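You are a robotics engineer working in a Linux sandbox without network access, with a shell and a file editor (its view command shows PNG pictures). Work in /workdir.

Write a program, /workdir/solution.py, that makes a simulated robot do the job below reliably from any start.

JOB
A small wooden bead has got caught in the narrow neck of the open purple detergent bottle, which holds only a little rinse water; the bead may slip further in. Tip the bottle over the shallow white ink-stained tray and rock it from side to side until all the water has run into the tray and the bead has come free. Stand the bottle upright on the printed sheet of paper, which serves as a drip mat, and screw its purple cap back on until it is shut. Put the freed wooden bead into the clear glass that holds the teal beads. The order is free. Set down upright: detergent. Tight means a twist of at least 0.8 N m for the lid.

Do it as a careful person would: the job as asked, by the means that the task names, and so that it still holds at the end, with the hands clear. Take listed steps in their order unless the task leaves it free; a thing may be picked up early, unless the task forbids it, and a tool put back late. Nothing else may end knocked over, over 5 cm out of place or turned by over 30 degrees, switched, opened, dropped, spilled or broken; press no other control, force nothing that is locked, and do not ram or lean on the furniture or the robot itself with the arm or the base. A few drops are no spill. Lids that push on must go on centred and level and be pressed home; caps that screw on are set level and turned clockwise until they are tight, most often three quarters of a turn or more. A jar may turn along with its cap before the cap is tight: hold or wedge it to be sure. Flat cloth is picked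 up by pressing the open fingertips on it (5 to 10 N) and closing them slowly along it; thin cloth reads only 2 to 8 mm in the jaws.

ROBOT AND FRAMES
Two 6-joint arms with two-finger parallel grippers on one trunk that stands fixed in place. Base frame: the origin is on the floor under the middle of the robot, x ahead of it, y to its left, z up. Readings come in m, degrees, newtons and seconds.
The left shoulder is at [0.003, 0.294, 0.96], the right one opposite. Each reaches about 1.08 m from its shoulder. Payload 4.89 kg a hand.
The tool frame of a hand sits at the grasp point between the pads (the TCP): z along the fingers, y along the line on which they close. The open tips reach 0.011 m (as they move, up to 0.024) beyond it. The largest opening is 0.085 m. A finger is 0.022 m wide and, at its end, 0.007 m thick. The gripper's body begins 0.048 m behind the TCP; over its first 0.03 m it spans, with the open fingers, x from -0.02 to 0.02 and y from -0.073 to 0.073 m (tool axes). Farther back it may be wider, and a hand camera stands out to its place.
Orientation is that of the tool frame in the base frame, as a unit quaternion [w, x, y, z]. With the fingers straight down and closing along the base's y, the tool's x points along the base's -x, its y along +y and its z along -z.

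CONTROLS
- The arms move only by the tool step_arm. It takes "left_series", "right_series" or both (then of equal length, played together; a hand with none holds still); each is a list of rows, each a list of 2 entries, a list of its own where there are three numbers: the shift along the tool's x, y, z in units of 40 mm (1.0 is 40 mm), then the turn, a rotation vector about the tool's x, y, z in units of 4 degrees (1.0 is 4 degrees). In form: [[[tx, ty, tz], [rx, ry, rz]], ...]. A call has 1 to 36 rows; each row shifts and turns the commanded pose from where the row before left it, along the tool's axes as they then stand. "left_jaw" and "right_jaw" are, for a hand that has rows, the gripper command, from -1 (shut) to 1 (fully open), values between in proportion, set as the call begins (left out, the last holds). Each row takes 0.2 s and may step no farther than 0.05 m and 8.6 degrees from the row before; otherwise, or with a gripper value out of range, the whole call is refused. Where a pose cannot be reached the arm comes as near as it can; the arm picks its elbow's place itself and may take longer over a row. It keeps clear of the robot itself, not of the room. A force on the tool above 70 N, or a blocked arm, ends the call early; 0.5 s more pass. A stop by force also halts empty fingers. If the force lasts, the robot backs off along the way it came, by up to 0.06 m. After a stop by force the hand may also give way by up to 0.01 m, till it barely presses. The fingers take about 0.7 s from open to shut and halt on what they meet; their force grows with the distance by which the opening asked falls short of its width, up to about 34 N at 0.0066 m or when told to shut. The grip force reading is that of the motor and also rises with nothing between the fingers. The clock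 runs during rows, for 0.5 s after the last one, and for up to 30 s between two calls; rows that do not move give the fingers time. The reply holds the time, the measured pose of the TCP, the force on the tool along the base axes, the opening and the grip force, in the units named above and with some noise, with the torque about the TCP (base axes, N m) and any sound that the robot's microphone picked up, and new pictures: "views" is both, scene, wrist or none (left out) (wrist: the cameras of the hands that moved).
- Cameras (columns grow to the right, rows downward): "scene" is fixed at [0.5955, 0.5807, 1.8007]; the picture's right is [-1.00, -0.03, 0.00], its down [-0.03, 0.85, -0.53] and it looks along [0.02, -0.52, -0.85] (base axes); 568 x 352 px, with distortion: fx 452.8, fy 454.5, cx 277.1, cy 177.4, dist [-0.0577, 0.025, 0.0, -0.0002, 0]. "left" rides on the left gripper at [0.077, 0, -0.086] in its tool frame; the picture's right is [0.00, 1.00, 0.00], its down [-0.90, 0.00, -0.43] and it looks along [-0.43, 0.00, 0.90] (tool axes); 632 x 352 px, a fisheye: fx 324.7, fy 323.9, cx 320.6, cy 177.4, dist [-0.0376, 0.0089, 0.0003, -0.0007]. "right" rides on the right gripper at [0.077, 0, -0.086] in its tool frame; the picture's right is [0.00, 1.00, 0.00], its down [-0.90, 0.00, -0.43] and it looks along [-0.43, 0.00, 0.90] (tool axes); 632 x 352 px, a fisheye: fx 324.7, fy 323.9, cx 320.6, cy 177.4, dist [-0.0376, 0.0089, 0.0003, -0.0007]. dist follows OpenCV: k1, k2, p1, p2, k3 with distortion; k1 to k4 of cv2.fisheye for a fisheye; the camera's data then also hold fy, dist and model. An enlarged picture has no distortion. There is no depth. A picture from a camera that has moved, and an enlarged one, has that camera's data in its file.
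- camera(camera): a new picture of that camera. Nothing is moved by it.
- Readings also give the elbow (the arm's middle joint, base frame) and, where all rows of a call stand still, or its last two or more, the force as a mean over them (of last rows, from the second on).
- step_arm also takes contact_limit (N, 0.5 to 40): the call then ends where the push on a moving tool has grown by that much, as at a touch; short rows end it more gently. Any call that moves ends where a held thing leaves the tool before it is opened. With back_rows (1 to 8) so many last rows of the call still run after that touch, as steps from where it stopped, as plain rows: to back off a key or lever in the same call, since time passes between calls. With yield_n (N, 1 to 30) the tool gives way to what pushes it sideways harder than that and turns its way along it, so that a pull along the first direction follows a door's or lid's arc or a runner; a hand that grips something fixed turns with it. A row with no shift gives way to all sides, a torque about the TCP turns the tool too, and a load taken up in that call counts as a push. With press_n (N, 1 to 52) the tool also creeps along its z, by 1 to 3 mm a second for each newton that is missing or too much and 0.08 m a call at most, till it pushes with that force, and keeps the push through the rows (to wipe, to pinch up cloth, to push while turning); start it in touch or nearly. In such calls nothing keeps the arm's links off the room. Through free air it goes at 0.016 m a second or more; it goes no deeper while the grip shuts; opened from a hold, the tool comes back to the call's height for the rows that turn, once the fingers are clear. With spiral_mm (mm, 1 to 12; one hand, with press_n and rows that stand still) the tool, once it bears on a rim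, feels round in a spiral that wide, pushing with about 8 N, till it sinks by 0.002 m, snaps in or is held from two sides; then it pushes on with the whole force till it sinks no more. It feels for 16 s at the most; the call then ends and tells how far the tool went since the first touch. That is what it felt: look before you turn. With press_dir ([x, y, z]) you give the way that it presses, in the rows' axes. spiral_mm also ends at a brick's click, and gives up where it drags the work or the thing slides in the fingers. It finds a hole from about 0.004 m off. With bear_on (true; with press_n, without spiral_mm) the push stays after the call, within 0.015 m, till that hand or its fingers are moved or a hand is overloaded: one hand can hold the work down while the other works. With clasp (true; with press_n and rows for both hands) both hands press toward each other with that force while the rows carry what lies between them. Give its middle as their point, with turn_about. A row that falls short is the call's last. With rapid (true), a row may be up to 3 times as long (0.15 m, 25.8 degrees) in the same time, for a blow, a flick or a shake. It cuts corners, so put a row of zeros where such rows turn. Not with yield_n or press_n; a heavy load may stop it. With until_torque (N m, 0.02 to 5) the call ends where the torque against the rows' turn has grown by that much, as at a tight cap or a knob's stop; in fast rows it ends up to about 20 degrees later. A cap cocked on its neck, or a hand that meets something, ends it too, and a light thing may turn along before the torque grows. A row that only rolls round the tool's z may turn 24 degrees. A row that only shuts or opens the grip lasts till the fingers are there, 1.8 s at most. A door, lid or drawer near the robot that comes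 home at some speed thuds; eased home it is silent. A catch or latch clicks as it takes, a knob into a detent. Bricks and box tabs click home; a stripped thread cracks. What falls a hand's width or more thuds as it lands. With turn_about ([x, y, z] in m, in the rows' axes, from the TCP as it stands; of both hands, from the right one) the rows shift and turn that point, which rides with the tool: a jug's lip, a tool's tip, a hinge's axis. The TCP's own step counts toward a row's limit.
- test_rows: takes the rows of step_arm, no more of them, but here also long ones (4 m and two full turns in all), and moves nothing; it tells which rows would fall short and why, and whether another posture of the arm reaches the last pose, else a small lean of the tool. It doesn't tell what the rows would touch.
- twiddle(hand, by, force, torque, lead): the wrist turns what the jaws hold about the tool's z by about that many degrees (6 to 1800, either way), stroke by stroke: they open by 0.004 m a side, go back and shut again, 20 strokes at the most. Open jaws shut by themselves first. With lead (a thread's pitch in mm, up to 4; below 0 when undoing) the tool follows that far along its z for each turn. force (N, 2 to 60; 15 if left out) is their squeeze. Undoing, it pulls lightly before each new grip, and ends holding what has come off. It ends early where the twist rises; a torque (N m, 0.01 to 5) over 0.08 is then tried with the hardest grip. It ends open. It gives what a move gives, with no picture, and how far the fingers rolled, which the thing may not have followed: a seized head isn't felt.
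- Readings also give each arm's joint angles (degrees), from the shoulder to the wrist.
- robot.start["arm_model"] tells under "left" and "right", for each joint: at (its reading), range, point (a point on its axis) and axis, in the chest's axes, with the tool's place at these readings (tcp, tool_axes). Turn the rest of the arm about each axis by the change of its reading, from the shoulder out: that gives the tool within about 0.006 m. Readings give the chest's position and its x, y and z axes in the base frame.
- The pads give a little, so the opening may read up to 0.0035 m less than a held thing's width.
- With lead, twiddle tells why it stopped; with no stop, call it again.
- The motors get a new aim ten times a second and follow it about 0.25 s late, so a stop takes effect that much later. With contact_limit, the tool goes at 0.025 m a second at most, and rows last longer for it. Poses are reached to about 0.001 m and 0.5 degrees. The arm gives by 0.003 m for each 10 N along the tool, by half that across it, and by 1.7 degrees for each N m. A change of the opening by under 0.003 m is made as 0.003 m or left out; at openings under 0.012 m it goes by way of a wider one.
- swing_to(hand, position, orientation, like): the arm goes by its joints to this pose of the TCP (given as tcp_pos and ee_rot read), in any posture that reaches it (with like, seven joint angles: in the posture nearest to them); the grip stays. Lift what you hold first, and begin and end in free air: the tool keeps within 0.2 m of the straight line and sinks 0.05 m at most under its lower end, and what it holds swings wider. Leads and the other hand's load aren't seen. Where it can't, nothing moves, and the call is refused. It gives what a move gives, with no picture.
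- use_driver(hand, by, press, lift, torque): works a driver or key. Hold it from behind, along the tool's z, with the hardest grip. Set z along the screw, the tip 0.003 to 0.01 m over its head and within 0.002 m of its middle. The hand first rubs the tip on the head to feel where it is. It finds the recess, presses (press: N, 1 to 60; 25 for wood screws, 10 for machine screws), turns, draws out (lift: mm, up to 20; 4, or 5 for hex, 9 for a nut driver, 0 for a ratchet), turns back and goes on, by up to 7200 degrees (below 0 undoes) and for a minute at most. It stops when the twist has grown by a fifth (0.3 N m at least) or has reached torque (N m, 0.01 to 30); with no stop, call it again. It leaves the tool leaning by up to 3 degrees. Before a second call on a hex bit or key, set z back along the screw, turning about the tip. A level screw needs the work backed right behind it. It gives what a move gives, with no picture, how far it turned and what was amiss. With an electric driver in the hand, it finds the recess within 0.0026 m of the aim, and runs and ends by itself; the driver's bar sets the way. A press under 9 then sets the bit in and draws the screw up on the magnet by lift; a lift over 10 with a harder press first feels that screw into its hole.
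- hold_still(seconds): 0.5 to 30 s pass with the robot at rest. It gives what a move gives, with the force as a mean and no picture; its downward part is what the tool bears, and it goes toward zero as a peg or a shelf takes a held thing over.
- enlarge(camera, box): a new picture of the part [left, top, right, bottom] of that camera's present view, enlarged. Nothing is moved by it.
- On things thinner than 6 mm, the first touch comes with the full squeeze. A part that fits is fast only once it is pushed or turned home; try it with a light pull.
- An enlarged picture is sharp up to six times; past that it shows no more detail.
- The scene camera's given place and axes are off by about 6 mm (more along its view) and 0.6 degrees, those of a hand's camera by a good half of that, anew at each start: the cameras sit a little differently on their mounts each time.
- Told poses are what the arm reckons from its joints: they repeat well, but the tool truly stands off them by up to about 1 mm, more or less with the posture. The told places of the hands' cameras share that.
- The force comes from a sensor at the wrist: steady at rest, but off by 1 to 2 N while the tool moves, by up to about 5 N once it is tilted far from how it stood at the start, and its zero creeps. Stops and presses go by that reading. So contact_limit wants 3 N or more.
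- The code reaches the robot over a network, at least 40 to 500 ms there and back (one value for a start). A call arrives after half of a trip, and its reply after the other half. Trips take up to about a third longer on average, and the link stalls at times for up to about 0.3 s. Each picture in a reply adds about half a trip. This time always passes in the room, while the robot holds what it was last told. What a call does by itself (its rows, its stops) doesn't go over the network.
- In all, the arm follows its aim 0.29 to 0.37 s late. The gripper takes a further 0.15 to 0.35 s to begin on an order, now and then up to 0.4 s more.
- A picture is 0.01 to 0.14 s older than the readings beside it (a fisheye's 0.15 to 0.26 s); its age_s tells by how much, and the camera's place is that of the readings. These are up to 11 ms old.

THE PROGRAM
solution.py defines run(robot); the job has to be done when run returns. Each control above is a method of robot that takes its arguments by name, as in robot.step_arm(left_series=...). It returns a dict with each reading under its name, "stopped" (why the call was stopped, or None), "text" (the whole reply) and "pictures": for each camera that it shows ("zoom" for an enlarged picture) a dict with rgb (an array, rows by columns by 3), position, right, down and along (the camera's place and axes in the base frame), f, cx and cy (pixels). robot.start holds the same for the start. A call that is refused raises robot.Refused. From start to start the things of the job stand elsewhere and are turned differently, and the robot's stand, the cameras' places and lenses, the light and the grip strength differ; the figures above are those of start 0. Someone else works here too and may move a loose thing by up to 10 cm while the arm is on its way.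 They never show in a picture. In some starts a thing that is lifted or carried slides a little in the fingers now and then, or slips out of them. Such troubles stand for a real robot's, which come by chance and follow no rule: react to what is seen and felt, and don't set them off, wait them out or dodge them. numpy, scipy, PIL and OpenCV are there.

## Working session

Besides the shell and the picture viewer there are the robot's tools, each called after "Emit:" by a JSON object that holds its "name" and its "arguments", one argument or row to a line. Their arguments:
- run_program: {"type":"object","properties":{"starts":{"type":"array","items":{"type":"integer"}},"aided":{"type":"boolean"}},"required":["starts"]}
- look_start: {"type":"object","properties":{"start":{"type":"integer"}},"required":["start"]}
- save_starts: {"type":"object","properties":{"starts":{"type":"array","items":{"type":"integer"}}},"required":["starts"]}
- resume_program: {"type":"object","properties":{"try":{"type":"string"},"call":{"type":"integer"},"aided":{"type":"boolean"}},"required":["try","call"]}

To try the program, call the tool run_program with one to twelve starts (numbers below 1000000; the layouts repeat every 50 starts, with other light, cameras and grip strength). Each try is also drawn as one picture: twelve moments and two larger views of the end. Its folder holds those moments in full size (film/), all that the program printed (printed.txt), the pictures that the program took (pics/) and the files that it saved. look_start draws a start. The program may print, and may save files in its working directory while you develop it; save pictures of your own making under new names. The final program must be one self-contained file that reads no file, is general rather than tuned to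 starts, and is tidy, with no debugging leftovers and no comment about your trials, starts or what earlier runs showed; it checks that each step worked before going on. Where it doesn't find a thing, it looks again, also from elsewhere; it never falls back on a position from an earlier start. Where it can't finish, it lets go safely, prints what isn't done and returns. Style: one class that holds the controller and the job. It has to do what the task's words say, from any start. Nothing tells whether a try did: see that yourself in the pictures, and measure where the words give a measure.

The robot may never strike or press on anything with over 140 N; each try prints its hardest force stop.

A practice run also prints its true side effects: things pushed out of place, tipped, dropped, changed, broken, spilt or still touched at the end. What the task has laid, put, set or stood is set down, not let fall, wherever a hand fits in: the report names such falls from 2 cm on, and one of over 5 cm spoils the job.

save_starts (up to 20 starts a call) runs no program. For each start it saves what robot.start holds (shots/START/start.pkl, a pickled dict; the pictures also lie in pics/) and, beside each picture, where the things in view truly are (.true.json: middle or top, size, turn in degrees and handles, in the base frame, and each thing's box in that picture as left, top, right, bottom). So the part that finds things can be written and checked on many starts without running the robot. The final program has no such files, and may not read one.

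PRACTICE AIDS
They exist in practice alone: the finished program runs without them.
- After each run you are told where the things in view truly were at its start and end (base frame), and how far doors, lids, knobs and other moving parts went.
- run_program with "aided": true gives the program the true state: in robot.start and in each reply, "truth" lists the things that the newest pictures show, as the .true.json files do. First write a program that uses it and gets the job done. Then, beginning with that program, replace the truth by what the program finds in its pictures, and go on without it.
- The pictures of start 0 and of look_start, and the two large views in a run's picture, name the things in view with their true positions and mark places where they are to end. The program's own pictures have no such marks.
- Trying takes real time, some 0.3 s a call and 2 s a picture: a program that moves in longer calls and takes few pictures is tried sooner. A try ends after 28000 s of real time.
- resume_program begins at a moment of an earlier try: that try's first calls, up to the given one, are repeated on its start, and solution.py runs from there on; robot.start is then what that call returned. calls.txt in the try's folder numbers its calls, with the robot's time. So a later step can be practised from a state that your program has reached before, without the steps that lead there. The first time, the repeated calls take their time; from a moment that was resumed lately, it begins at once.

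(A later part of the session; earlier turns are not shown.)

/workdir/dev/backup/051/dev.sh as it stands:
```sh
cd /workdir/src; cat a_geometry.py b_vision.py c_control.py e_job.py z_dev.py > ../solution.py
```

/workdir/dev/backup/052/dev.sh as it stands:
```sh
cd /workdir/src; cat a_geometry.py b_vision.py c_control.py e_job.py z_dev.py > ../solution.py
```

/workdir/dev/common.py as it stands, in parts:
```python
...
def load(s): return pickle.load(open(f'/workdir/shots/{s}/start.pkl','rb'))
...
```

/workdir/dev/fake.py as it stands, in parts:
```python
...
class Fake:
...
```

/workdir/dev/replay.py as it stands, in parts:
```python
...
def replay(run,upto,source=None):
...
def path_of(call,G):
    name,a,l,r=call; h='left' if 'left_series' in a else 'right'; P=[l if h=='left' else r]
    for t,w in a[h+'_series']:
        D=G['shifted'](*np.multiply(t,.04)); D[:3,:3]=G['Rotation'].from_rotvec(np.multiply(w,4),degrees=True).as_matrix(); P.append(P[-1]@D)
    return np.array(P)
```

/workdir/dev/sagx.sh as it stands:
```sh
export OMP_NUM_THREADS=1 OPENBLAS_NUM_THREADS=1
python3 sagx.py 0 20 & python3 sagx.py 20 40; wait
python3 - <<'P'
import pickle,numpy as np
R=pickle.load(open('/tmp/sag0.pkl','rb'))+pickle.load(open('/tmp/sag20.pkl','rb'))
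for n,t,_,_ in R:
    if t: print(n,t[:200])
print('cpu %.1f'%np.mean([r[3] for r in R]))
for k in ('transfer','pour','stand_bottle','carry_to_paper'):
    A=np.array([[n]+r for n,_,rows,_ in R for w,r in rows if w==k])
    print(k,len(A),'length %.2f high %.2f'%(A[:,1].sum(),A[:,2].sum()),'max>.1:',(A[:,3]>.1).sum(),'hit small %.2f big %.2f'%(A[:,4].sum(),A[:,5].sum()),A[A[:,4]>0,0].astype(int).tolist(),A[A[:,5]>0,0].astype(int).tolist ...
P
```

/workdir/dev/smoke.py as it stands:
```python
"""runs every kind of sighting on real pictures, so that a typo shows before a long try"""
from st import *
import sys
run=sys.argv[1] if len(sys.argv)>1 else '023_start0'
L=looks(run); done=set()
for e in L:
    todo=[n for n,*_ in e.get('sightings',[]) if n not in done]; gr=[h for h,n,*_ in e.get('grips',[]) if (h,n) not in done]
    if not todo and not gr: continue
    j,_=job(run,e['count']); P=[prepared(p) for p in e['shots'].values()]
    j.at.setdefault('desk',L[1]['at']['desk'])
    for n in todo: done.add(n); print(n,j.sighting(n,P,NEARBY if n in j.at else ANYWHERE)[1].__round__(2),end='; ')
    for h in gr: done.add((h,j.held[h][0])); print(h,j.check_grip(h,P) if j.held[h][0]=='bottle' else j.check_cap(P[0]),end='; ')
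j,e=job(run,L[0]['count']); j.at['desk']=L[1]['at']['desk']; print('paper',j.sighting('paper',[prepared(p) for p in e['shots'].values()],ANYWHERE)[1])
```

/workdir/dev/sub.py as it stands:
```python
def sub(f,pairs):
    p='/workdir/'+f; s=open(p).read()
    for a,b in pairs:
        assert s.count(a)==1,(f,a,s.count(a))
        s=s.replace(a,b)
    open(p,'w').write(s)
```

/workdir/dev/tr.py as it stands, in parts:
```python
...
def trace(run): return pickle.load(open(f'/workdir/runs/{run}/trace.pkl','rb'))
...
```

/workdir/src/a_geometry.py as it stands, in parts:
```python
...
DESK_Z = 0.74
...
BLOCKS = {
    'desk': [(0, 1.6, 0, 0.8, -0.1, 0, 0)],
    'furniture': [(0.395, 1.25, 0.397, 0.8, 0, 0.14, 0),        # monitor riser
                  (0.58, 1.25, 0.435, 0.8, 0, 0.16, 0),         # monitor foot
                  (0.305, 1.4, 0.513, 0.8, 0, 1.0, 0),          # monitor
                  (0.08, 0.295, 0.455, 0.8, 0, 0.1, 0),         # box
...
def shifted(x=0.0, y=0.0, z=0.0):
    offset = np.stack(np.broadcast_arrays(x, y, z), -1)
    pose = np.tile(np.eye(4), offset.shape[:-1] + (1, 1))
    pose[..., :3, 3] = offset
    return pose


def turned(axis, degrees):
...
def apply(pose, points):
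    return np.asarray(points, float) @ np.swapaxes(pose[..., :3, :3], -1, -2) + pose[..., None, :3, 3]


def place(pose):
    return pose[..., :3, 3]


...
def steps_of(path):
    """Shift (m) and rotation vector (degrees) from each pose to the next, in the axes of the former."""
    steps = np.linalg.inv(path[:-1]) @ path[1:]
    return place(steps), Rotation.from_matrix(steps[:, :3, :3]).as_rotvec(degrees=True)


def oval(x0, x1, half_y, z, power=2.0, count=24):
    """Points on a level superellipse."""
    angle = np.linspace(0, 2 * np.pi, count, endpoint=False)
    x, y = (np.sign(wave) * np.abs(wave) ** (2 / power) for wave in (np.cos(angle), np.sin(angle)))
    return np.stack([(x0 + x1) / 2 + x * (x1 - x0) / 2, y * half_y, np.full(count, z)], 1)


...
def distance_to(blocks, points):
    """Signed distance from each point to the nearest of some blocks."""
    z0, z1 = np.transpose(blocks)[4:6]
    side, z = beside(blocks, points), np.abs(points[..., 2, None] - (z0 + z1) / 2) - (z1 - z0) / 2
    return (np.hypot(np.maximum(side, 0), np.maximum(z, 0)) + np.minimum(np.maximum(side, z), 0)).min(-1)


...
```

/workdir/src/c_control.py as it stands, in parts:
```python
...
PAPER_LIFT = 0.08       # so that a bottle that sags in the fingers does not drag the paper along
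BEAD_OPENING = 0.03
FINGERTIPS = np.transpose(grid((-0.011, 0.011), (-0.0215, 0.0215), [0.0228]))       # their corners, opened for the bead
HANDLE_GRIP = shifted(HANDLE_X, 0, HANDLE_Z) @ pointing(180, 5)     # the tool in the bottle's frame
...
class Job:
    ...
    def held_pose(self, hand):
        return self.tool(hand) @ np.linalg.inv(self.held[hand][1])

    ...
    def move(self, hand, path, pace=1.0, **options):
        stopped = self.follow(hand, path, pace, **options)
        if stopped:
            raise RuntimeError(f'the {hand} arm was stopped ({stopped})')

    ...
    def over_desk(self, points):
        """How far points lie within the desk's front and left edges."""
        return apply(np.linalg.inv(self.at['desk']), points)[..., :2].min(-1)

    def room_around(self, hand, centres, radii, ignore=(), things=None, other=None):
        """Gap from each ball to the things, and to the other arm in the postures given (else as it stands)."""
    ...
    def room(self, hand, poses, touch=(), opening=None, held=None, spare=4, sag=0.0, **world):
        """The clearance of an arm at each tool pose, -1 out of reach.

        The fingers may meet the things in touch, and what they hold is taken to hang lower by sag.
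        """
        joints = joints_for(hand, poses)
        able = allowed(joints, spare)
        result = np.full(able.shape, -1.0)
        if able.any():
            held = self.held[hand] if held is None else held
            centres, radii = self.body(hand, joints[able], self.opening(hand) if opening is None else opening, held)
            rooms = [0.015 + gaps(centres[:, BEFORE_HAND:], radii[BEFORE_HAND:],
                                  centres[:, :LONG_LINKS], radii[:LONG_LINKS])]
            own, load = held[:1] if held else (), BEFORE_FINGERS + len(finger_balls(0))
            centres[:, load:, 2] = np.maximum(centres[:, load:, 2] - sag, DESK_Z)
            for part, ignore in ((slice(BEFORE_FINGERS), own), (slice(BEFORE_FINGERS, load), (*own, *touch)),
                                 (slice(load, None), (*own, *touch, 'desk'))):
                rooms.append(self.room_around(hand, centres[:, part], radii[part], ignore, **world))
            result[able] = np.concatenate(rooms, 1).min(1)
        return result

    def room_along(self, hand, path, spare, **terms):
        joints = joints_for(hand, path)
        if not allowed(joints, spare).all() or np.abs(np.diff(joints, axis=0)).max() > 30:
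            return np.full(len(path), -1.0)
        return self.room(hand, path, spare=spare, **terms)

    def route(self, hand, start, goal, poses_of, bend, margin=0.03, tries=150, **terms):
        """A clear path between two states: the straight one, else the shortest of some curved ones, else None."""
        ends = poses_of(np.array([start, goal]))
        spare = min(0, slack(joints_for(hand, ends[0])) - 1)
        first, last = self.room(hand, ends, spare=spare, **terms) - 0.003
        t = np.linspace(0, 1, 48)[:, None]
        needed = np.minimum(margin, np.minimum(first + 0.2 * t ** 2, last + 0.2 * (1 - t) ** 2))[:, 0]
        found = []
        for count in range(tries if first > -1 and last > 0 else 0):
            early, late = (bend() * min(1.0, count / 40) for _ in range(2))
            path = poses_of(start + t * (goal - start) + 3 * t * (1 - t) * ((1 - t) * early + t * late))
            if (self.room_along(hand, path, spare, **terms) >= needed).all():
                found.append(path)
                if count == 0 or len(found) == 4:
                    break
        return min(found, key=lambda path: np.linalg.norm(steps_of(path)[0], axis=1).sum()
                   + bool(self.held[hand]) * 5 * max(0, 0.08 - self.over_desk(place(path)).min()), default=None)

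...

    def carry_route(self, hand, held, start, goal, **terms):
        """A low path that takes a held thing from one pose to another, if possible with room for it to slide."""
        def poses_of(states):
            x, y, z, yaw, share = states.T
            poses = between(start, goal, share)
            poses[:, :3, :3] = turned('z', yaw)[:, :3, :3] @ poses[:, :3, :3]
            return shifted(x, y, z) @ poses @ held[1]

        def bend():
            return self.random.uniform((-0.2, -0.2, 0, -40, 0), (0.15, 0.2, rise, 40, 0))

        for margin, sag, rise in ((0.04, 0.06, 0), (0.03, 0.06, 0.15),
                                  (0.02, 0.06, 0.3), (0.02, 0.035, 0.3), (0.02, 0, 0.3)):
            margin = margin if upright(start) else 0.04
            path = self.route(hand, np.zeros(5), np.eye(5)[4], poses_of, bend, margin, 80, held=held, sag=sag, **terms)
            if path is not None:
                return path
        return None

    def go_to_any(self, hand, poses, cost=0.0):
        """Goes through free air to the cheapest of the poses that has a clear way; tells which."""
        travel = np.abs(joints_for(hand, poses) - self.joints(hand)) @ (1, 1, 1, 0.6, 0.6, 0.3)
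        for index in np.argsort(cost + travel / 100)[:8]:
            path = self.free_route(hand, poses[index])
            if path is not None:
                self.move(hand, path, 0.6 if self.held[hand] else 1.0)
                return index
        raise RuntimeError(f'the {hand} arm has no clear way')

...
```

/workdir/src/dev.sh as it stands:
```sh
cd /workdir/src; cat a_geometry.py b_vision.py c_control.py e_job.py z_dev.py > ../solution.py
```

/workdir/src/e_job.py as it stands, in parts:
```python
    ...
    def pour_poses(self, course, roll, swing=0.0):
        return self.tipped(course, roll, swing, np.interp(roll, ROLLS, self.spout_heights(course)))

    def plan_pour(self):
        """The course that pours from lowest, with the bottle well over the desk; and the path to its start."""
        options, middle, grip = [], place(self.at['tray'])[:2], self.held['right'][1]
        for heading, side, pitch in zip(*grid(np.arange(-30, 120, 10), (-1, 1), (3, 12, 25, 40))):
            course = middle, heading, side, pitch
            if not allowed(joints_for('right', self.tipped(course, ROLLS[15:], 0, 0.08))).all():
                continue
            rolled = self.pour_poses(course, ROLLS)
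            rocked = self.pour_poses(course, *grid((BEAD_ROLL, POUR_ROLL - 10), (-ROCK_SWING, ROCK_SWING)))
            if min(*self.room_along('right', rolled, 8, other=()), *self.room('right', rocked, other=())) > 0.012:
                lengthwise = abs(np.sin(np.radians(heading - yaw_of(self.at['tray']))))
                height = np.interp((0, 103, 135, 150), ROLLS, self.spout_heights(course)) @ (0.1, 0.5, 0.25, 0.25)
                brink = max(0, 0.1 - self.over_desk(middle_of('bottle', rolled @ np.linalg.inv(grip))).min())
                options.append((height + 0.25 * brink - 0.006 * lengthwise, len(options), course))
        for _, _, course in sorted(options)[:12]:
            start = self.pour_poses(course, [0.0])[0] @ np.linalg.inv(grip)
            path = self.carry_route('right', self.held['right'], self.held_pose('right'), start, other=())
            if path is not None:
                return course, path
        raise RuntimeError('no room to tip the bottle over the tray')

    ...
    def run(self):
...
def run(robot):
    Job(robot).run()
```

```bash
cd /workdir; cat src/z_dev.py; cat dev/fake.py; cat dev/fk.sh; grep -l "left the tool" runs/*/dev.txt 2>/dev/null | wc -l
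```

```text
# ---- development only: logs estimates against the truth (aided runs) and keeps pictures
def wrapped(degrees):
    return (degrees + 180) % 360 - 180


class Dev(Job):
    NAMES = {'laundry detergent': 'bottle', 'mixing tray': 'tray', 'paper sheet': 'paper', 'wooden bead': 'bead',
             'bead jar': 'glass', 'lid': 'cap'}
    count = 0

    def __init__(self, robot):
        super().__init__(robot)
        self.true, self.seen, self.log, self.lines, self.trace = {}, {}, [], [], []

    def say(self, *a):
        self.lines.append(' '.join(map(str, (f'[{self.count} {self.now["t"]:.0f}s]', *a))))

    def call(self, control, **arguments):
        import inspect
        self.count += 1
        reply = super().call(control, **arguments)
        where = '/'.join(f.function for f in inspect.stack(0)[1:9][::-1] if f.function not in ('run', 'call', 'play', 'follow', 'move') and hasattr(Job, f.function))
        self.trace.append({'count': self.count, 'where': where, 'args': {k: v for k, v in arguments.items() if 'series' not in k}, 'now': {k: v for k, v in reply.items() if k != 'pictures'}})
        extra = [l[:130] for l in reply.get('text', '').split('\n') if l and not l.startswith(('left_', 'right_', 'chest', 't:', 'taken', 'left joints', 'right joints', 'stops so far', 'the left tool went', 'the right tool went')) and 'of its own' not in l and 'grew by the' not in l and 'as much as was asked' not in l]
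        if extra:
            self.say('TEXT', where[-40:], extra)
        for thing in reply.get('truth') or []:
            name = self.NAMES.get(thing['name'])
            if name:
                self.true[name] = thing
            if name in (None, 'bead') and not (name and self.held['left'] and self.held['left'][0] == 'bead'):
                continue
            hand = ([k for k, h in self.held.items() if h and h[0] == name] + [None])[0]
            p = place(np.linalg.inv(self.tool(hand)) @ shifted(*thing['centre'])) if hand else np.array(thing['centre'])
            old = self.seen.get(name)
            if not old or old[0] != hand or np.linalg.norm(p - old[1]) > 0.005:
                if old and old[0] == hand and not (name == 'cap' and self.capped) and abs(self.now['left_moment'][2]) < 0.3:
                    self.say('MOVED', name, hand, ((p - old[1]) * 1000).round(), 'tilt', thing.get('tilt'), where[-40:])
                self.seen[name] = (hand, p)
        return reply

    def look(self, *hands):
        pictures = super().look(*hands)
        self.log.append({'count': self.count, 'true': dict(self.true), 'at': dict(self.at), 'held': dict(self.held), 'capped': self.capped, 'mounts': dict(self.mounts),
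                         'shots': {h: {k: p[k] for k in ('rgb', 'position', 'right', 'down', 'along', 'f', 'fy', 'cx', 'cy', 'dist', 'model')} for h, p in zip(hands, pictures)},
                         'now': {k: v for k, v in self.now.items() if k not in ('pictures', 'truth')}})
        return pictures

    def error(self, name, pose):
        if name not in self.true or pose is None:
            return None
        middle = place(pose @ shifted(z={'bottle': 0.1415, 'cap': 0.02}.get(name, 0)))
        d = (middle - self.true[name]['centre']) * 1000
        if name in ('tray', 'glass', 'paper'):
            d[2] = 0
        return d

    def sighting(self, name, pictures, reach):
        pose, score = super().sighting(name, pictures, reach)
        d = self.error(name, pose)
        off = None if d is None else np.linalg.norm(d)
        turn = wrapped(yaw_of(pose) - self.true[name]['yaw']) if name == 'bottle' and d is not None else 0
        self.log[-1].setdefault('sightings', []).append((name, reach, score, d, turn, pose))
        if reach > 0.001 and score > SEARCHES[name][2] and off is not None and (off > {'paper': 15, 'bead': 5}.get(name, 9) or abs(turn) > 6):
            self.say('OFF', name, d.round(), round(turn), round(score, 2))
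        return pose, score

    def locate(self, name, pictures, reach=NEARBY):
        found = super().locate(name, pictures, reach)
        if not found:
            self.say('MISS', name, round(self.log[-1]['sightings'][-1][2], 2))
        return found

    def has_moved(self, name, pictures, *a):
        old = self.at[name]
        moved = super().has_moved(name, pictures, *a)
        if moved:
            self.say('has_moved', name, ((place(self.at[name]) - place(old)) * 1000).round())
        return moved

    def check_grip(self, hand, pictures, stands=False):
        seen = super().check_grip(hand, pictures, stands)
        name = self.held[hand][0]
        d = self.error(name, self.held_pose(hand))
        self.log[-1].setdefault('grips', []).append((hand, name, d, self.held[hand][1]))
        if not seen or (d is not None and np.linalg.norm(d) > 7):
            self.say('GRIP', hand, name, '' if seen else 'kept', None if d is None else d.round())
        return seen

    def check_cap(self, picture):
        before = self.held['left'][1]
        super().check_cap(picture)
        d = self.error('cap', self.held_pose('left'))
        self.log[-1].setdefault('grips', []).append(('left', 'cap', d, self.held['left'][1]))
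        moved = 1000 * (place(np.linalg.inv(self.held['left'][1])) - place(np.linalg.inv(before)))
        if d is None or np.linalg.norm(d) > 4 or np.linalg.norm(moved) > 5:
            self.say('CAP moved', moved.round(), 'err', None if d is None else d.round())

    def turn_cap(self):
        done = super().turn_cap()
        self.say('tight', done, round(self.joints('left')[5]), self.now['left_moment'][2], round(self.cap_height(), 4), 'spirals', sum('spiral_mm' in t['args'] for t in self.trace))
        return done

    def pinch_bead(self):
        holds = super().pinch_bead()
        self.say('pinch', holds, (1000 * place(np.linalg.inv(self.at['tray']) @ self.at['bead'])).round()[:2], 'over', round(1000 * self.over_foot(self.tool('left')), 1), 'w', self.opening('left'), 'pitch', round(np.degrees(np.arcsin(min(1, -self.tool('left')[2, 2])))))
        return holds

    def clear_hands(self):
        self.say('clear_hands')
        super().clear_hands()

    def run(self):
        import pickle
        try:
            super().run()
        except Exception as error:
            import traceback
            print('CRASH', repr(error)[:80])
            self.say(traceback.format_exc())
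        finally:
            pickle.dump(self.log, open('looks.pkl', 'wb'))
            pickle.dump(self.trace, open('trace.pkl', 'wb'))
            open('dev.txt', 'w').write('\n'.join(self.lines) + '\n')


def run(robot):
    Dev(robot).run()
"""kinematic stand-in robot to test planning"""
import sys,io,contextlib,time,traceback,numpy as np
from common import load,truth,shift
src=''.join(open('/workdir/src/'+f).read() for f in ('a_geometry.py','b_vision.py','c_control.py','e_job.py'))
G={}; exec(compile(src,'sol','exec'),G); globals().update({k:v for k,v in G.items() if not k.startswith('__')})
class Fake:
    class Refused(Exception): pass
    def __init__(s,n,rng=None):
        st=load(n); s.T={}; s.q={}; s.w={'left':.085,'right':.085}; s.t=0; s.hold={}; s.tw=0; s.calls=0; s.pics=0
        for h in s.w:
            T=shifted(*st[h+'_tcp_pos']); T[:3,:3]=Rotation.from_quat(np.roll(st[h+'_ee_rot'],-1)).as_matrix(); s.T[h]=T; s.q[h]=np.delete(st[h+'_joint angles'],2)
        t=truth(n); s.paper=t['paper sheet']
        s.P={k:standing(*t[m]['centre'][:2],t[m]['yaw']) for k,m in (('bottle','laundry detergent'),('tray','mixing tray'),('glass','bead jar'))}
        s.P['cap']=standing(*(shift(n)[:2]+(0.686,-0.021)))
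        if rng is not None:
            s.P['bottle']=s.P['bottle']@turned('z',rng.uniform(0,360)); s.P['tray']=s.P['tray']@turned('z',rng.uniform(0,360))
        s.P['bead']=s.P['tray']@shifted(0.01,0.01,0.013)
        c=np.array(s.paper['own_corners']); e=max((c[1]-c[0],c[3]-c[0]),key=np.linalg.norm); s.P['paper']=standing(*s.paper['centre'][:2],np.degrees(np.arctan2(e[1],e[0])))
        s.desk=shifted(*shift(n))@standing(0.382*.7071,0.418*.7071,-45)
        s.start=s.reply()
    def reply(s,stopped=None):
        o={'t':s.t,'stopped':stopped,'right_mean force':[0,0,0]}
        for h in s.w:
            o[h+'_tcp_pos']=place(s.T[h]).tolist(); o[h+'_ee_rot']=np.roll(Rotation.from_matrix(s.T[h][:3,:3]).as_quat(),1).tolist()
            o[h+'_joint angles']=np.insert(s.q[h],2,0).tolist(); o[h+'_grip_width']=s.w[h]; o[h+'_force']=[0,0,0]; o[h+'_moment']=[0,0,max(0,(s.tw-265)*.06)]
        return o
    def camera(s,camera): s.pics+=1; return s.reply()
    def hold_still(s,seconds): s.t+=seconds; return s.reply()
    def swing_to(s,hand,position,orientation,like):
        s.q[hand]=np.delete(like,2); assert allowed(s.q[hand]),(hand,s.q[hand]); s.T[hand]=link_frames(hand,s.q[hand])[3]; return s.reply()
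    def step_arm(s,**a):
        h='left' if 'left_series' in a else 'right'; rows=a[h+'_series']; assert 1<=len(rows)<=36; s.calls+=1; s.t+=.7+.2*len(rows)
        if h+'_jaw' in a:
            s.w[h]=(a[h+'_jaw']+1)/2*.085; s.hold.pop(h,None)
            if s.w[h]==0:
                for k,l,w in (('cap',(0,0,.032),.058),('cap',(0,0,.02),.058),('bottle',(.07,0,.157),.024),('bottle',(0,0,.258),.052),('bead',(0,0,.016),.019)):
                    if np.linalg.norm(place(s.P[k]@shifted(*l))-place(s.T[h]))<.012: s.hold[h]=(k,np.linalg.inv(s.T[h])@s.P[k]); s.w[h]=w; break
        for t,r in rows:
            assert np.linalg.norm(t)*.04<=.05 and (np.linalg.norm(r)*4<=8.6 or not any(r[:2]+t)),(t,r)
            D=shifted(*np.multiply(t,.04)); D[:3,:3]=Rotation.from_rotvec(np.multiply(r,4),degrees=True).as_matrix(); s.T[h]=s.T[h]@D
            s.q[h]=joints_for(h,s.T[h]); assert np.isfinite(s.q[h]).all() and abs(s.q[h][5])<175,('reach',h,s.q[h])
            k=s.hold.get(h,[None])[0]
            if k: s.P[k]=s.T[h]@s.hold[h][1]
            if k=='cap' and np.linalg.norm(t)<.02 and place(s.P[k])[2]<.995 and place(s.P[k])[2]>.9:
                s.tw+=r[2]*4
                if 'until_torque' in a and s.tw>268: return s.reply('torque')
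            if 'contact_limit' in a and len(rows)>1 and rows[0]==rows[-1]:
                z=place(s.P[k])[2] if k else place(s.T[h])[2]
                if k in HEIGHTS and not (k=='cap' and z>.9): z=apply(s.P[k],SKINS[k])[:,2].min()+(.25 if k=='cap' else 0)
                if not k and s.w[h]==0 and np.linalg.norm((middle_of('cap',s.P['cap'])-place(s.T[h]))[:2])<.01:
                    if s.P['cap'][2,2]>.7 and z<.804: return s.reply('touch')
                    continue
                if z<{'bottle':.7401,'cap':.9901,'bead':.794,None:.7668}[k]: return s.reply('touch')
        return s.reply()
class Sim(Job):
    def look(s,*hands):
        G['match']=lambda *a:(s.robot.desk,1); s.robot.pics+=len(hands); return list(hands)
    def sighting(s,name,pictures,reach):
        P=s.robot.P[name]
        if name in HEIGHTS and abs(P[2,2])<.7: return P,1
        return (shifted(*place(P)) if name=='bead' else standing(*place(P)[:2],yaw_of(P) if name not in('cap','glass') else 0)),1
    def check_grip(s,*a,**k): return True
    def check_cap(s,*a): pass
if __name__=='__main__':
    rand=len(sys.argv)>3
    for n in range(int(sys.argv[1]),int(sys.argv[2])):
        f=Fake(n%40,np.random.default_rng(n) if rand else None); t0=time.time(); buf=io.StringIO(); log=[]
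        j=Sim(f)
        for name in ('plan_transfer','plan_pour'):
            def wrap(fn,name=name):
                def g(*a,**k):
                    r=fn(*a,**k); log.append(('%s %s p%d %.2f'%(a[0],a[1],np.degrees(np.arcsin(-r[0][2,2])),np.linalg.norm(place(r[1])-place(j.at[a[1]]))) if r else 'none') if name=='plan_transfer' else 'pour %d %d %d '%r[0][1:4]+str(np.interp((103,135,160),ROLLS,j.spout_heights(r[0])).round(3))); return r
                return g
            setattr(j,name,wrap(getattr(j,name)))
        try:
            with contextlib.redirect_stdout(buf): j.run()
            res='ok' if not buf.getvalue() else buf.getvalue()
        except Exception as e:
            res='FAIL '+repr(e)+' '+'/'.join(f.name for f in traceback.extract_tb(e.__traceback__)[2:])
        print(n,res,'cpu %.1f simt %d calls %d pics %d'%(time.time()-t0,f.t,f.calls,f.pics),log,flush=True)
#!/bin/sh
# all 40 layouts through the stand-in; prints only trouble and a short summary
cd /workdir/dev; python3 fake.py ${1:-0} $((${1:-0}+20)) $2 > /tmp/f1.txt & python3 fake.py $((${1:-0}+20)) $((${1:-0}+40)) $2 > /tmp/f2.txt; wait
cat /tmp/f1.txt /tmp/f2.txt | grep -v "^[0-9]* ok" | cut -c1-200; cat /tmp/f1.txt /tmp/f2.txt | grep -c "^[0-9]* ok"
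cat /tmp/f1.txt /tmp/f2.txt | awk '/ ok /{s+=$6;n++} END{print "mean sim time",s/n}'
24
```

```bash
cd /workdir/dev; export OMP_NUM_THREADS=1 OPENBLAS_NUM_THREADS=1; cat > /tmp/bs.py <<'E'
import sys; sys.path.insert(0,'/workdir/dev')
import glob,pickle,numpy as np
np.set_printoptions(suppress=True,precision=3,linewidth=200)
# all bead slip-outs in logged runs
for f in sorted(glob.glob('/workdir/runs/*/trace.pkl')):
    try: T=pickle.load(open(f,'rb'))
    except Exception: continue
    for i,t in enumerate(T):
        n=t['now']
        if 'left the tool' in (n.get('stopped') or '') and 'bead' in t['where']:
            p0=T[i-1]['now']['left_tcp_pos']
            b=None
            for u in T[i:i+14]:
                for x in u['now'].get('truth') or []:
                    if x['name']=='wooden bead': b=x['centre']
            print(f.split('/')[-2],t['count'],t['where'][-40:],n['stopped'][:22],'from',np.array(p0),'at',np.array(n['left_tcp_pos']),'bead',b, open(f.replace('trace.pkl','printed.txt')).read().count('Not done'))
E
python3 /tmp/bs.py; cat > /tmp/r.py <<'E'
import sys; sys.path.insert(0,'/workdir/dev')
from replay import *
np.set_printoptions(suppress=True,precision=3,linewidth=200)
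j,calls,G=replay('076_start200',199)
P=path_of(calls[197],G)
print(j.at['glass'][:3,3],j.at['tray'][:3,3],j.at['desk'][:3,3])
for i,p in enumerate(P): print(i,p[:3,3],j.over_desk(p[None,:3,3]).round(3),p[:3,2])
E
timeout 500 python3 /tmp/r.py | tail -45
```

```text
035_start1 142 take_bead/pinch_bead/pinch_bead/set_jaws stopped in row 2 (left from [0.565 0.283 0.78 ] at [0.565 0.283 0.785] bead [0.569, 0.302, 0.753] 0
035_start1 197 take_bead/pinch_bead/pinch_bead/set_jaws stopped in row 2 (left from [0.567 0.303 0.78 ] at [0.568 0.303 0.785] bead [0.58, 0.319, 0.753] 0
046_start72 129 move_bead/touch_down stopped in row 9 (left from [0.565 0.482 0.842] at [0.565 0.482 0.826] bead [0.345, -0.046, 0.009] 1
076_start189 143 move_bead/take_bead stopped in row 4 (left from [0.708 0.238 0.779] at [0.708 0.238 0.801] bead None 0
076_start200 198 move_bead/bring_bead/go_to_any stopped in row 23 (lef from [0.851 0.231 0.814] at [0.489 0.2   0.88 ] bead None 1
Trouble in emptying the bottle into the tray: the bottle has slid in the fingers.
Trouble in emptying the bottle into the tray: the right arm was stopped (stopped in row 21 (right hand): the held thing left the tool; the commanded pose is now the measured one).
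[0.483 0.202 0.74 ] [0.814 0.224 0.74 ] [0.334 0.226 0.74 ]
0 [0.851 0.231 0.814] [0.362] [ 0.215 -0.262 -0.941]
1 [0.85  0.231 0.814] [0.361] [ 0.214 -0.26  -0.941]
2 [0.845 0.23  0.816] [0.359] [ 0.21  -0.257 -0.943]
3 [0.837 0.227 0.819] [0.355] [ 0.204 -0.252 -0.946]
4 [0.827 0.224 0.824] [0.348] [ 0.196 -0.244 -0.95 ]
5 [0.814 0.221 0.829] [0.336] [ 0.186 -0.235 -0.954]
6 [0.798 0.217 0.835] [0.322] [ 0.174 -0.225 -0.959]
7 [0.781 0.213 0.841] [0.307] [ 0.162 -0.212 -0.964]
8 [0.762 0.209 0.847] [0.291] [ 0.149 -0.199 -0.969]
9 [0.741 0.205 0.853] [0.273] [ 0.135 -0.185 -0.973]
10 [0.719 0.202 0.858] [0.256] [ 0.121 -0.17  -0.978]
11 [0.696 0.2   0.863] [0.238] [ 0.107 -0.154 -0.982]
12 [0.673 0.198 0.868] [0.22] [ 0.094 -0.138 -0.986]
13 [0.65  0.196 0.872] [0.202] [ 0.08  -0.121 -0.989]
14 [0.626 0.195 0.875] [0.185] [ 0.068 -0.105 -0.992]
15 [0.604 0.195 0.878] [0.169] [ 0.056 -0.088 -0.995]
16 [0.582 0.195 0.88 ] [0.154] [ 0.045 -0.073 -0.996]
17 [0.561 0.196 0.881] [0.14] [ 0.035 -0.058 -0.998]
18 [0.543 0.197 0.882] [0.127] [ 0.026 -0.044 -0.999]
19 [0.526 0.198 0.882] [0.116] [ 0.018 -0.032 -0.999]
20 [0.511 0.199 0.882] [0.107] [ 0.012 -0.021 -1.   ]
21 [0.5   0.201 0.882] [0.099] [ 0.007 -0.012 -1.   ]
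22 [0.491 0.202 0.882] [0.093] [ 0.003 -0.006 -1.   ]
23 [0.485 0.202 0.882] [0.09] [ 0.001 -0.001 -1.   ]
24 [0.483 0.202 0.882] [0.089] [ 0. -0. -1.]
25 [0.483 0.202 0.882] [0.089] [ 0. -0. -1.]
```

```bash
cd /workdir/dev; time sh sagx.sh; cp /tmp/sag0.pkl /tmp/sag0_base.pkl; cp /tmp/sag20.pkl /tmp/sag20_base.pkl
```

```text
cpu 10.7
transfer 32 length 3.76 high 1.17 max>.1: 3 hit small 0.00 big 0.00 [] []
pour 40 length 14.91 high 9.77 max>.1: 23 hit small 0.00 big 0.44 [] [7, 8, 10, 13, 18, 31, 37, 38]
stand_bottle 40 length 8.74 high 5.60 max>.1: 13 hit small 0.00 big 0.37 [] [7, 10, 13, 16, 26, 31, 38]
carry_to_paper 40 length 23.13 high 23.13 max>.1: 15 hit small 0.00 big 0.01 [] [3]
real	3m39.673s
user	6m25.387s
sys	0m26.440s
```

```bash
cd /workdir; cat > /tmp/ed1.py <<'E'
from sub import sub
sub('src/c_control.py',[
("""        The fingers may meet the things in touch, and what they hold is taken to hang lower by sag.
""","""        The fingers may meet the things in touch. What they hold may hang lower, and swing back toward the hand, by sag.
"""),
("""            centres[:, load:, 2] = np.maximum(centres[:, load:, 2] - sag, DESK_Z)
            for part, ignore in ((slice(BEFORE_FINGERS), own), (slice(BEFORE_FINGERS, load), (*own, *touch)),
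                                 (slice(load, None), (*own, *touch, 'desk'))):
                rooms.append(self.room_around(hand, centres[:, part], radii[part], ignore, **world))
""","""            for part, ignore in ((slice(BEFORE_FINGERS), own), (slice(BEFORE_FINGERS, load), (*own, *touch))):
                rooms.append(self.room_around(hand, centres[:, part], radii[part], ignore, **world))
            for back in {0, sag}:
                skin = centres[:, load:] - back * poses[able][:, None, :3, 2]
                skin[..., 2] = np.maximum(skin[..., 2] - sag, DESK_Z)
                rooms.append(self.room_around(hand, skin, 0, (*own, *touch, 'desk'), **world))
"""),
("""    def route(self, hand, start, goal, poses_of, bend, margin=0.03, tries=150, **terms):""",
"""    def route(self, hand, start, goal, poses_of, bend, margin=0.03, tries=150, sags=(0,), **terms):"""),
("""        first, last = self.room(hand, ends, spare=spare, **terms) - 0.003
""","""        first, last = np.transpose([self.room(hand, ends, spare=spare, sag=sag, **terms) - 0.003 for sag in sags])
"""),
("""last + 0.2 * (1 - t) ** 2))[:, 0]
""","""last + 0.2 * (1 - t) ** 2)).T
"""),
("""tries if first > -1 and last > 0 else 0""","""tries if first[0] > -1 and last[0] > 0 else 0"""),
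("""            if (self.room_along(hand, path, spare, **terms) >= needed).all():
""","""            if all(all(self.room_along(hand, path, spare, sag=sag, **terms) >= need)
                   for sag, need in zip(sags, needed)):
"""),
("""        for margin, sag, rise in ((0.04, 0.06, 0), (0.03, 0.06, 0.15),
                                  (0.02, 0.06, 0.3), (0.02, 0.035, 0.3), (0.02, 0, 0.3)):
""","""        for margin, rise, *sags in ((0.04, 0, 0, 0.06), (0.03, 0.15, 0, 0.06),
                                    (0.02, 0.3, 0, 0.06), (0.02, 0.3, 0, 0.035), (0.02, 0.3, 0)):
"""),
("""margin, 80, held=held, sag=sag, **terms)""","""margin, 80, sags, held=held, **terms)"""),
("""    def go_to_any(self, hand, poses, cost=0.0):""","""    def go_to_any(self, hand, poses, cost=0.0):"""),
("""                self.move(hand, path, 0.6 if self.held[hand] else 1.0)
""","""                self.move(hand, path, PACES[self.held[hand][0]] if self.held[hand] else 1.0)
"""),
])
sub('src/c_control.py',[("""BEAD_OPENING = 0.03
""","""PACES = {'bottle': 0.6, 'cap': 0.6, 'bead': 0.2}        # a bead that slips out of a fast hand rolls far
BEAD_OPENING = 0.03
""")])
sub('src/e_job.py',[
("""                options.append((height + 0.25 * brink - 0.006 * lengthwise, len(options), course))
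""","""                cramped = max(0, 0.02 - self.room('right', rolled[:4], sag=0.06, other=()).min())
                options.append((height + 0.25 * brink + 0.6 * cramped - 0.006 * lengthwise, len(options), course))
""")])
E
PYTHONPATH=dev python3 /tmp/ed1.py; cd dev; time sh sagx.sh
```

```text
cpu 12.0
transfer 32 length 4.42 high 1.34 max>.1: 3 hit small 0.00 big 0.00 [] []
pour 40 length 16.97 high 11.65 max>.1: 26 hit small 0.21 big 0.45 [7] [3, 7, 10, 11, 18, 31, 38]
stand_bottle 40 length 9.41 high 6.07 max>.1: 17 hit small 0.00 big 0.07 [] [10, 38]
carry_to_paper 40 length 23.57 high 23.57 max>.1: 15 hit small 0.00 big 0.00 [] []
real	4m7.379s
user	7m25.910s
sys	0m24.809s
```

```bash
cd /workdir/dev; export OMP_NUM_THREADS=1 OPENBLAS_NUM_THREADS=1; cat > sagy.py <<'E'
from fake import *
np.set_printoptions(suppress=True,precision=3,linewidth=220)
dense=np.concatenate([oval(-.083,.083,.046,z,3.5,40) for z in (0,.02,.05)]+[oval(-.05,.05,.025,0,3.5,16)])
class Done(BaseException): pass
class C(Sim):
    def route(s,*a,**k):
        p=super().route(*a,**k)
        if len(a)>5 and s.held['right']: s.lv.append((a[5],a[7],p is not None))
        return p
    def plan_pour(s):
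        s.lv=[]; course,path=super().plan_pour(); h=s.held['right']
        B=path@np.linalg.inv(h[1]); print('levels',s.lv[-1],len(s.lv),'course',course[1:],'len',np.linalg.norm(steps_of(B)[0],axis=1).sum().round(2),'lift end',(place(B)[-1,2]-DESK_Z).round(3))
        for pitch,drop in ((9,.025),(22,.035)):
            S=B@(shifted(.07,0,.157-drop)@turned('y',-pitch)@shifted(-.07,0,-.157))
            P=apply(S,dense); P[...,2]+=np.maximum(DESK_Z-P[...,2].min(1),0)[:,None]
            for k in ('tray','glass','cap'):
                d=distance_to(BLOCKS[k],apply(np.linalg.inv(s.at[k]),P)).min(1)
                if d.min()<.002: print('  ',pitch,k,np.flatnonzero(d<.002),d.min().round(3),'lift',(place(B)[d.argmin(),2]-DESK_Z).round(3))
        raise Done
for n in map(int,sys.argv[1:]):
    j=C(Fake(n)); j.lv=[]; j.random=np.random.default_rng(n); print(n,end=' ')
    try: j.run()
    except Done: pass
E
python3 sagy.py 3 7 10 11 > /tmp/a.txt & python3 sagy.py 18 31 38 37 > /tmp/b.txt; wait; cat /tmp/a.txt /tmp/b.txt
```

```text
3 levels (0.02, [0, 0.035], True) 4 course (np.int64(40), np.int64(-1), np.int64(40)) len 0.48 lift end 0.02
   22 tray [36 37 38 39] -0.005 lift 0.088
7 levels (0.02, [0], True) 5 course (np.int64(50), np.int64(-1), np.int64(12)) len 0.52 lift end 0.039
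   9 tray [24 25 26 27 28 29 30 31 32 33 34 35 36 37 38 39 40 41 42] -0.008 lift 0.048
   9 glass [35 36 37] 0.0 lift 0.046
   22 tray [27 28 29 30 31 32 33 34 35 36 37 38 39] -0.008 lift 0.051
   22 glass [30 31 32 33 34 35 36 37 38 39 40 41 42 43 44] -0.031 lift 0.047
10 levels (0.03, [0, 0.06], True) 2 course (np.int64(20), np.int64(1), np.int64(3)) len 0.27 lift end 0.09
   22 cap [43 44 45 46 47] -0.016 lift 0.09
11 levels (0.02, [0, 0.035], True) 4 course (np.int64(70), np.int64(-1), np.int64(3)) len 0.7 lift end 0.02
   22 tray [42] 0.001 lift 0.097
18 levels (0.03, [0, 0.06], True) 2 course (np.int64(20), np.int64(1), np.int64(3)) len 0.39 lift end 0.09
   22 cap [42 43 44 45 46] -0.01 lift 0.11
31 levels (0.03, [0, 0.06], True) 2 course (np.int64(30), np.int64(1), np.int64(3)) len 0.32 lift end 0.09
   22 cap [41 42 43 44 45 46 47] -0.008 lift 0.092
38 levels (0.04, [0, 0.06], True) 1 course (np.int64(20), np.int64(1), np.int64(3)) len 0.28 lift end 0.09
   22 cap [47] -0.0 lift 0.09
37 levels (0.02, [0, 0.035], True) 4 course (np.int64(60), np.int64(-1), np.int64(25)) len 0.68 lift end 0.025
```

```bash
cd /workdir; cat > /tmp/ed1.py <<'E'
from sub import sub
sub('src/c_control.py',[
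("""    def carry_route(self, hand, held, start, goal, **terms):
        \"\"\"A low path that takes a held thing from one pose to another, if possible with room for it to slide.\"\"\"
""","""    def carry_route(self, hand, held, start, goal, roomy=False, **terms):
        \"\"\"A low path that takes a held thing from one pose to another; if possible or asked, with room to slide.\"\"\"
"""),
("""        for margin, rise, *sags in ((0.04, 0, 0, 0.06), (0.03, 0.15, 0, 0.06),
                                    (0.02, 0.3, 0, 0.06), (0.02, 0.3, 0, 0.035), (0.02, 0.3, 0)):
""","""        ways = [(0.04, 0, (0, 0.06)), (0.03, 0.15, (0, 0.06)), (0.02, 0.3, (0, 0.06))]
        for margin, rise, sags in ways if roomy else ways + [(0.02, 0.3, (0, 0.035)), (0.02, 0.3, (0,))]:
"""),
])
sub('src/e_job.py',[
("""        for _, _, course in sorted(options)[:12]:
            start = self.pour_poses(course, [0.0])[0] @ np.linalg.inv(grip)
            path = self.carry_route('right', self.held['right'], self.held_pose('right'), start, other=())
            if path is not None:
                return course, path
""","""        for roomy, count in ((True, 8), (False, 12)):
            for _, _, course in sorted(options)[:count]:
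                start = self.pour_poses(course, [0.0])[0] @ np.linalg.inv(grip)
                path = self.carry_route('right', self.held['right'], self.held_pose('right'), start, roomy, other=())
                if path is not None:
                    return course, path
""")])
E
PYTHONPATH=dev python3 /tmp/ed1.py; cd dev; export OMP_NUM_THREADS=1 OPENBLAS_NUM_THREADS=1; time (python3 sagy.py 3 7 10 11 > /tmp/a.txt & python3 sagy.py 18 31 38 37 > /tmp/b.txt; wait); cat /tmp/a.txt /tmp/b.txt
```

```text
3 levels (0.02, (0, 0.06), True) 9 course (np.int64(50), np.int64(-1), np.int64(40)) len 0.58 lift end 0.103
7 levels (0.03, (0, 0.06), True) 8 course (np.int64(70), np.int64(-1), np.int64(12)) len 0.53 lift end 0.14
10 levels (0.03, (0, 0.06), True) 2 course (np.int64(20), np.int64(1), np.int64(3)) len 0.27 lift end 0.09
   22 cap [43 44 45 46 47] -0.016 lift 0.09
11 levels (0.02, (0, 0.06), True) 9 course (np.int64(60), np.int64(-1), np.int64(3)) len 0.75 lift end 0.123
18 levels (0.03, (0, 0.06), True) 2 course (np.int64(20), np.int64(1), np.int64(3)) len 0.39 lift end 0.09
   22 cap [42 43 44 45 46] -0.01 lift 0.11
31 levels (0.03, (0, 0.06), True) 2 course (np.int64(30), np.int64(1), np.int64(3)) len 0.32 lift end 0.09
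   22 cap [41 42 43 44 45 46 47] -0.008 lift 0.092
38 levels (0.04, (0, 0.06), True) 1 course (np.int64(20), np.int64(1), np.int64(3)) len 0.28 lift end 0.09
   22 cap [47] -0.0 lift 0.09
37 levels (0.03, (0, 0.06), True) 5 course (np.int64(80), np.int64(-1), np.int64(25)) len 0.53 lift end 0.14
real	0m42.095s
user	1m3.313s
sys	0m0.777s
```

```bash
cd /workdir/dev; export OMP_NUM_THREADS=1 OPENBLAS_NUM_THREADS=1; time sh sagx.sh; cd ..; sh src/dev.sh; cd dev; python3 smoke.py | tail -3; python3 fake.py 0 1; awk 'length>120' ../src/[abce]_*.py
```

```text
cpu 12.1
transfer 32 length 4.42 high 1.34 max>.1: 3 hit small 0.00 big 0.00 [] []
pour 40 length 17.05 high 12.37 max>.1: 27 hit small 0.00 big 0.19 [] [10, 18, 31, 38]
stand_bottle 40 length 9.22 high 5.95 max>.1: 17 hit small 0.00 big 0.07 [] [10, 38]
carry_to_paper 40 length 23.51 high 23.51 max>.1: 15 hit small 0.00 big 0.00 [] []
bottle 0.74; cap 0.83; tray 0.55; glass 0.67; right True; bead 0.91; left None; paper 0.6736223
0 ok cpu 15.3 simt 335 calls 97 pics 49 ['left bottle p55 0.26', 'pour 50 -1 12 [0.059 0.051 0.043]']
real	4m18.061s
user	7m31.470s
sys	0m24.138s
```

```bash
cd /workdir; mkdir -p dev/backup/078; cp src/* dev/backup/078/
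cat src/final.sh
```

```text
cd /workdir/src; cat a_geometry.py b_vision.py c_control.py e_job.py > ../solution.py
```

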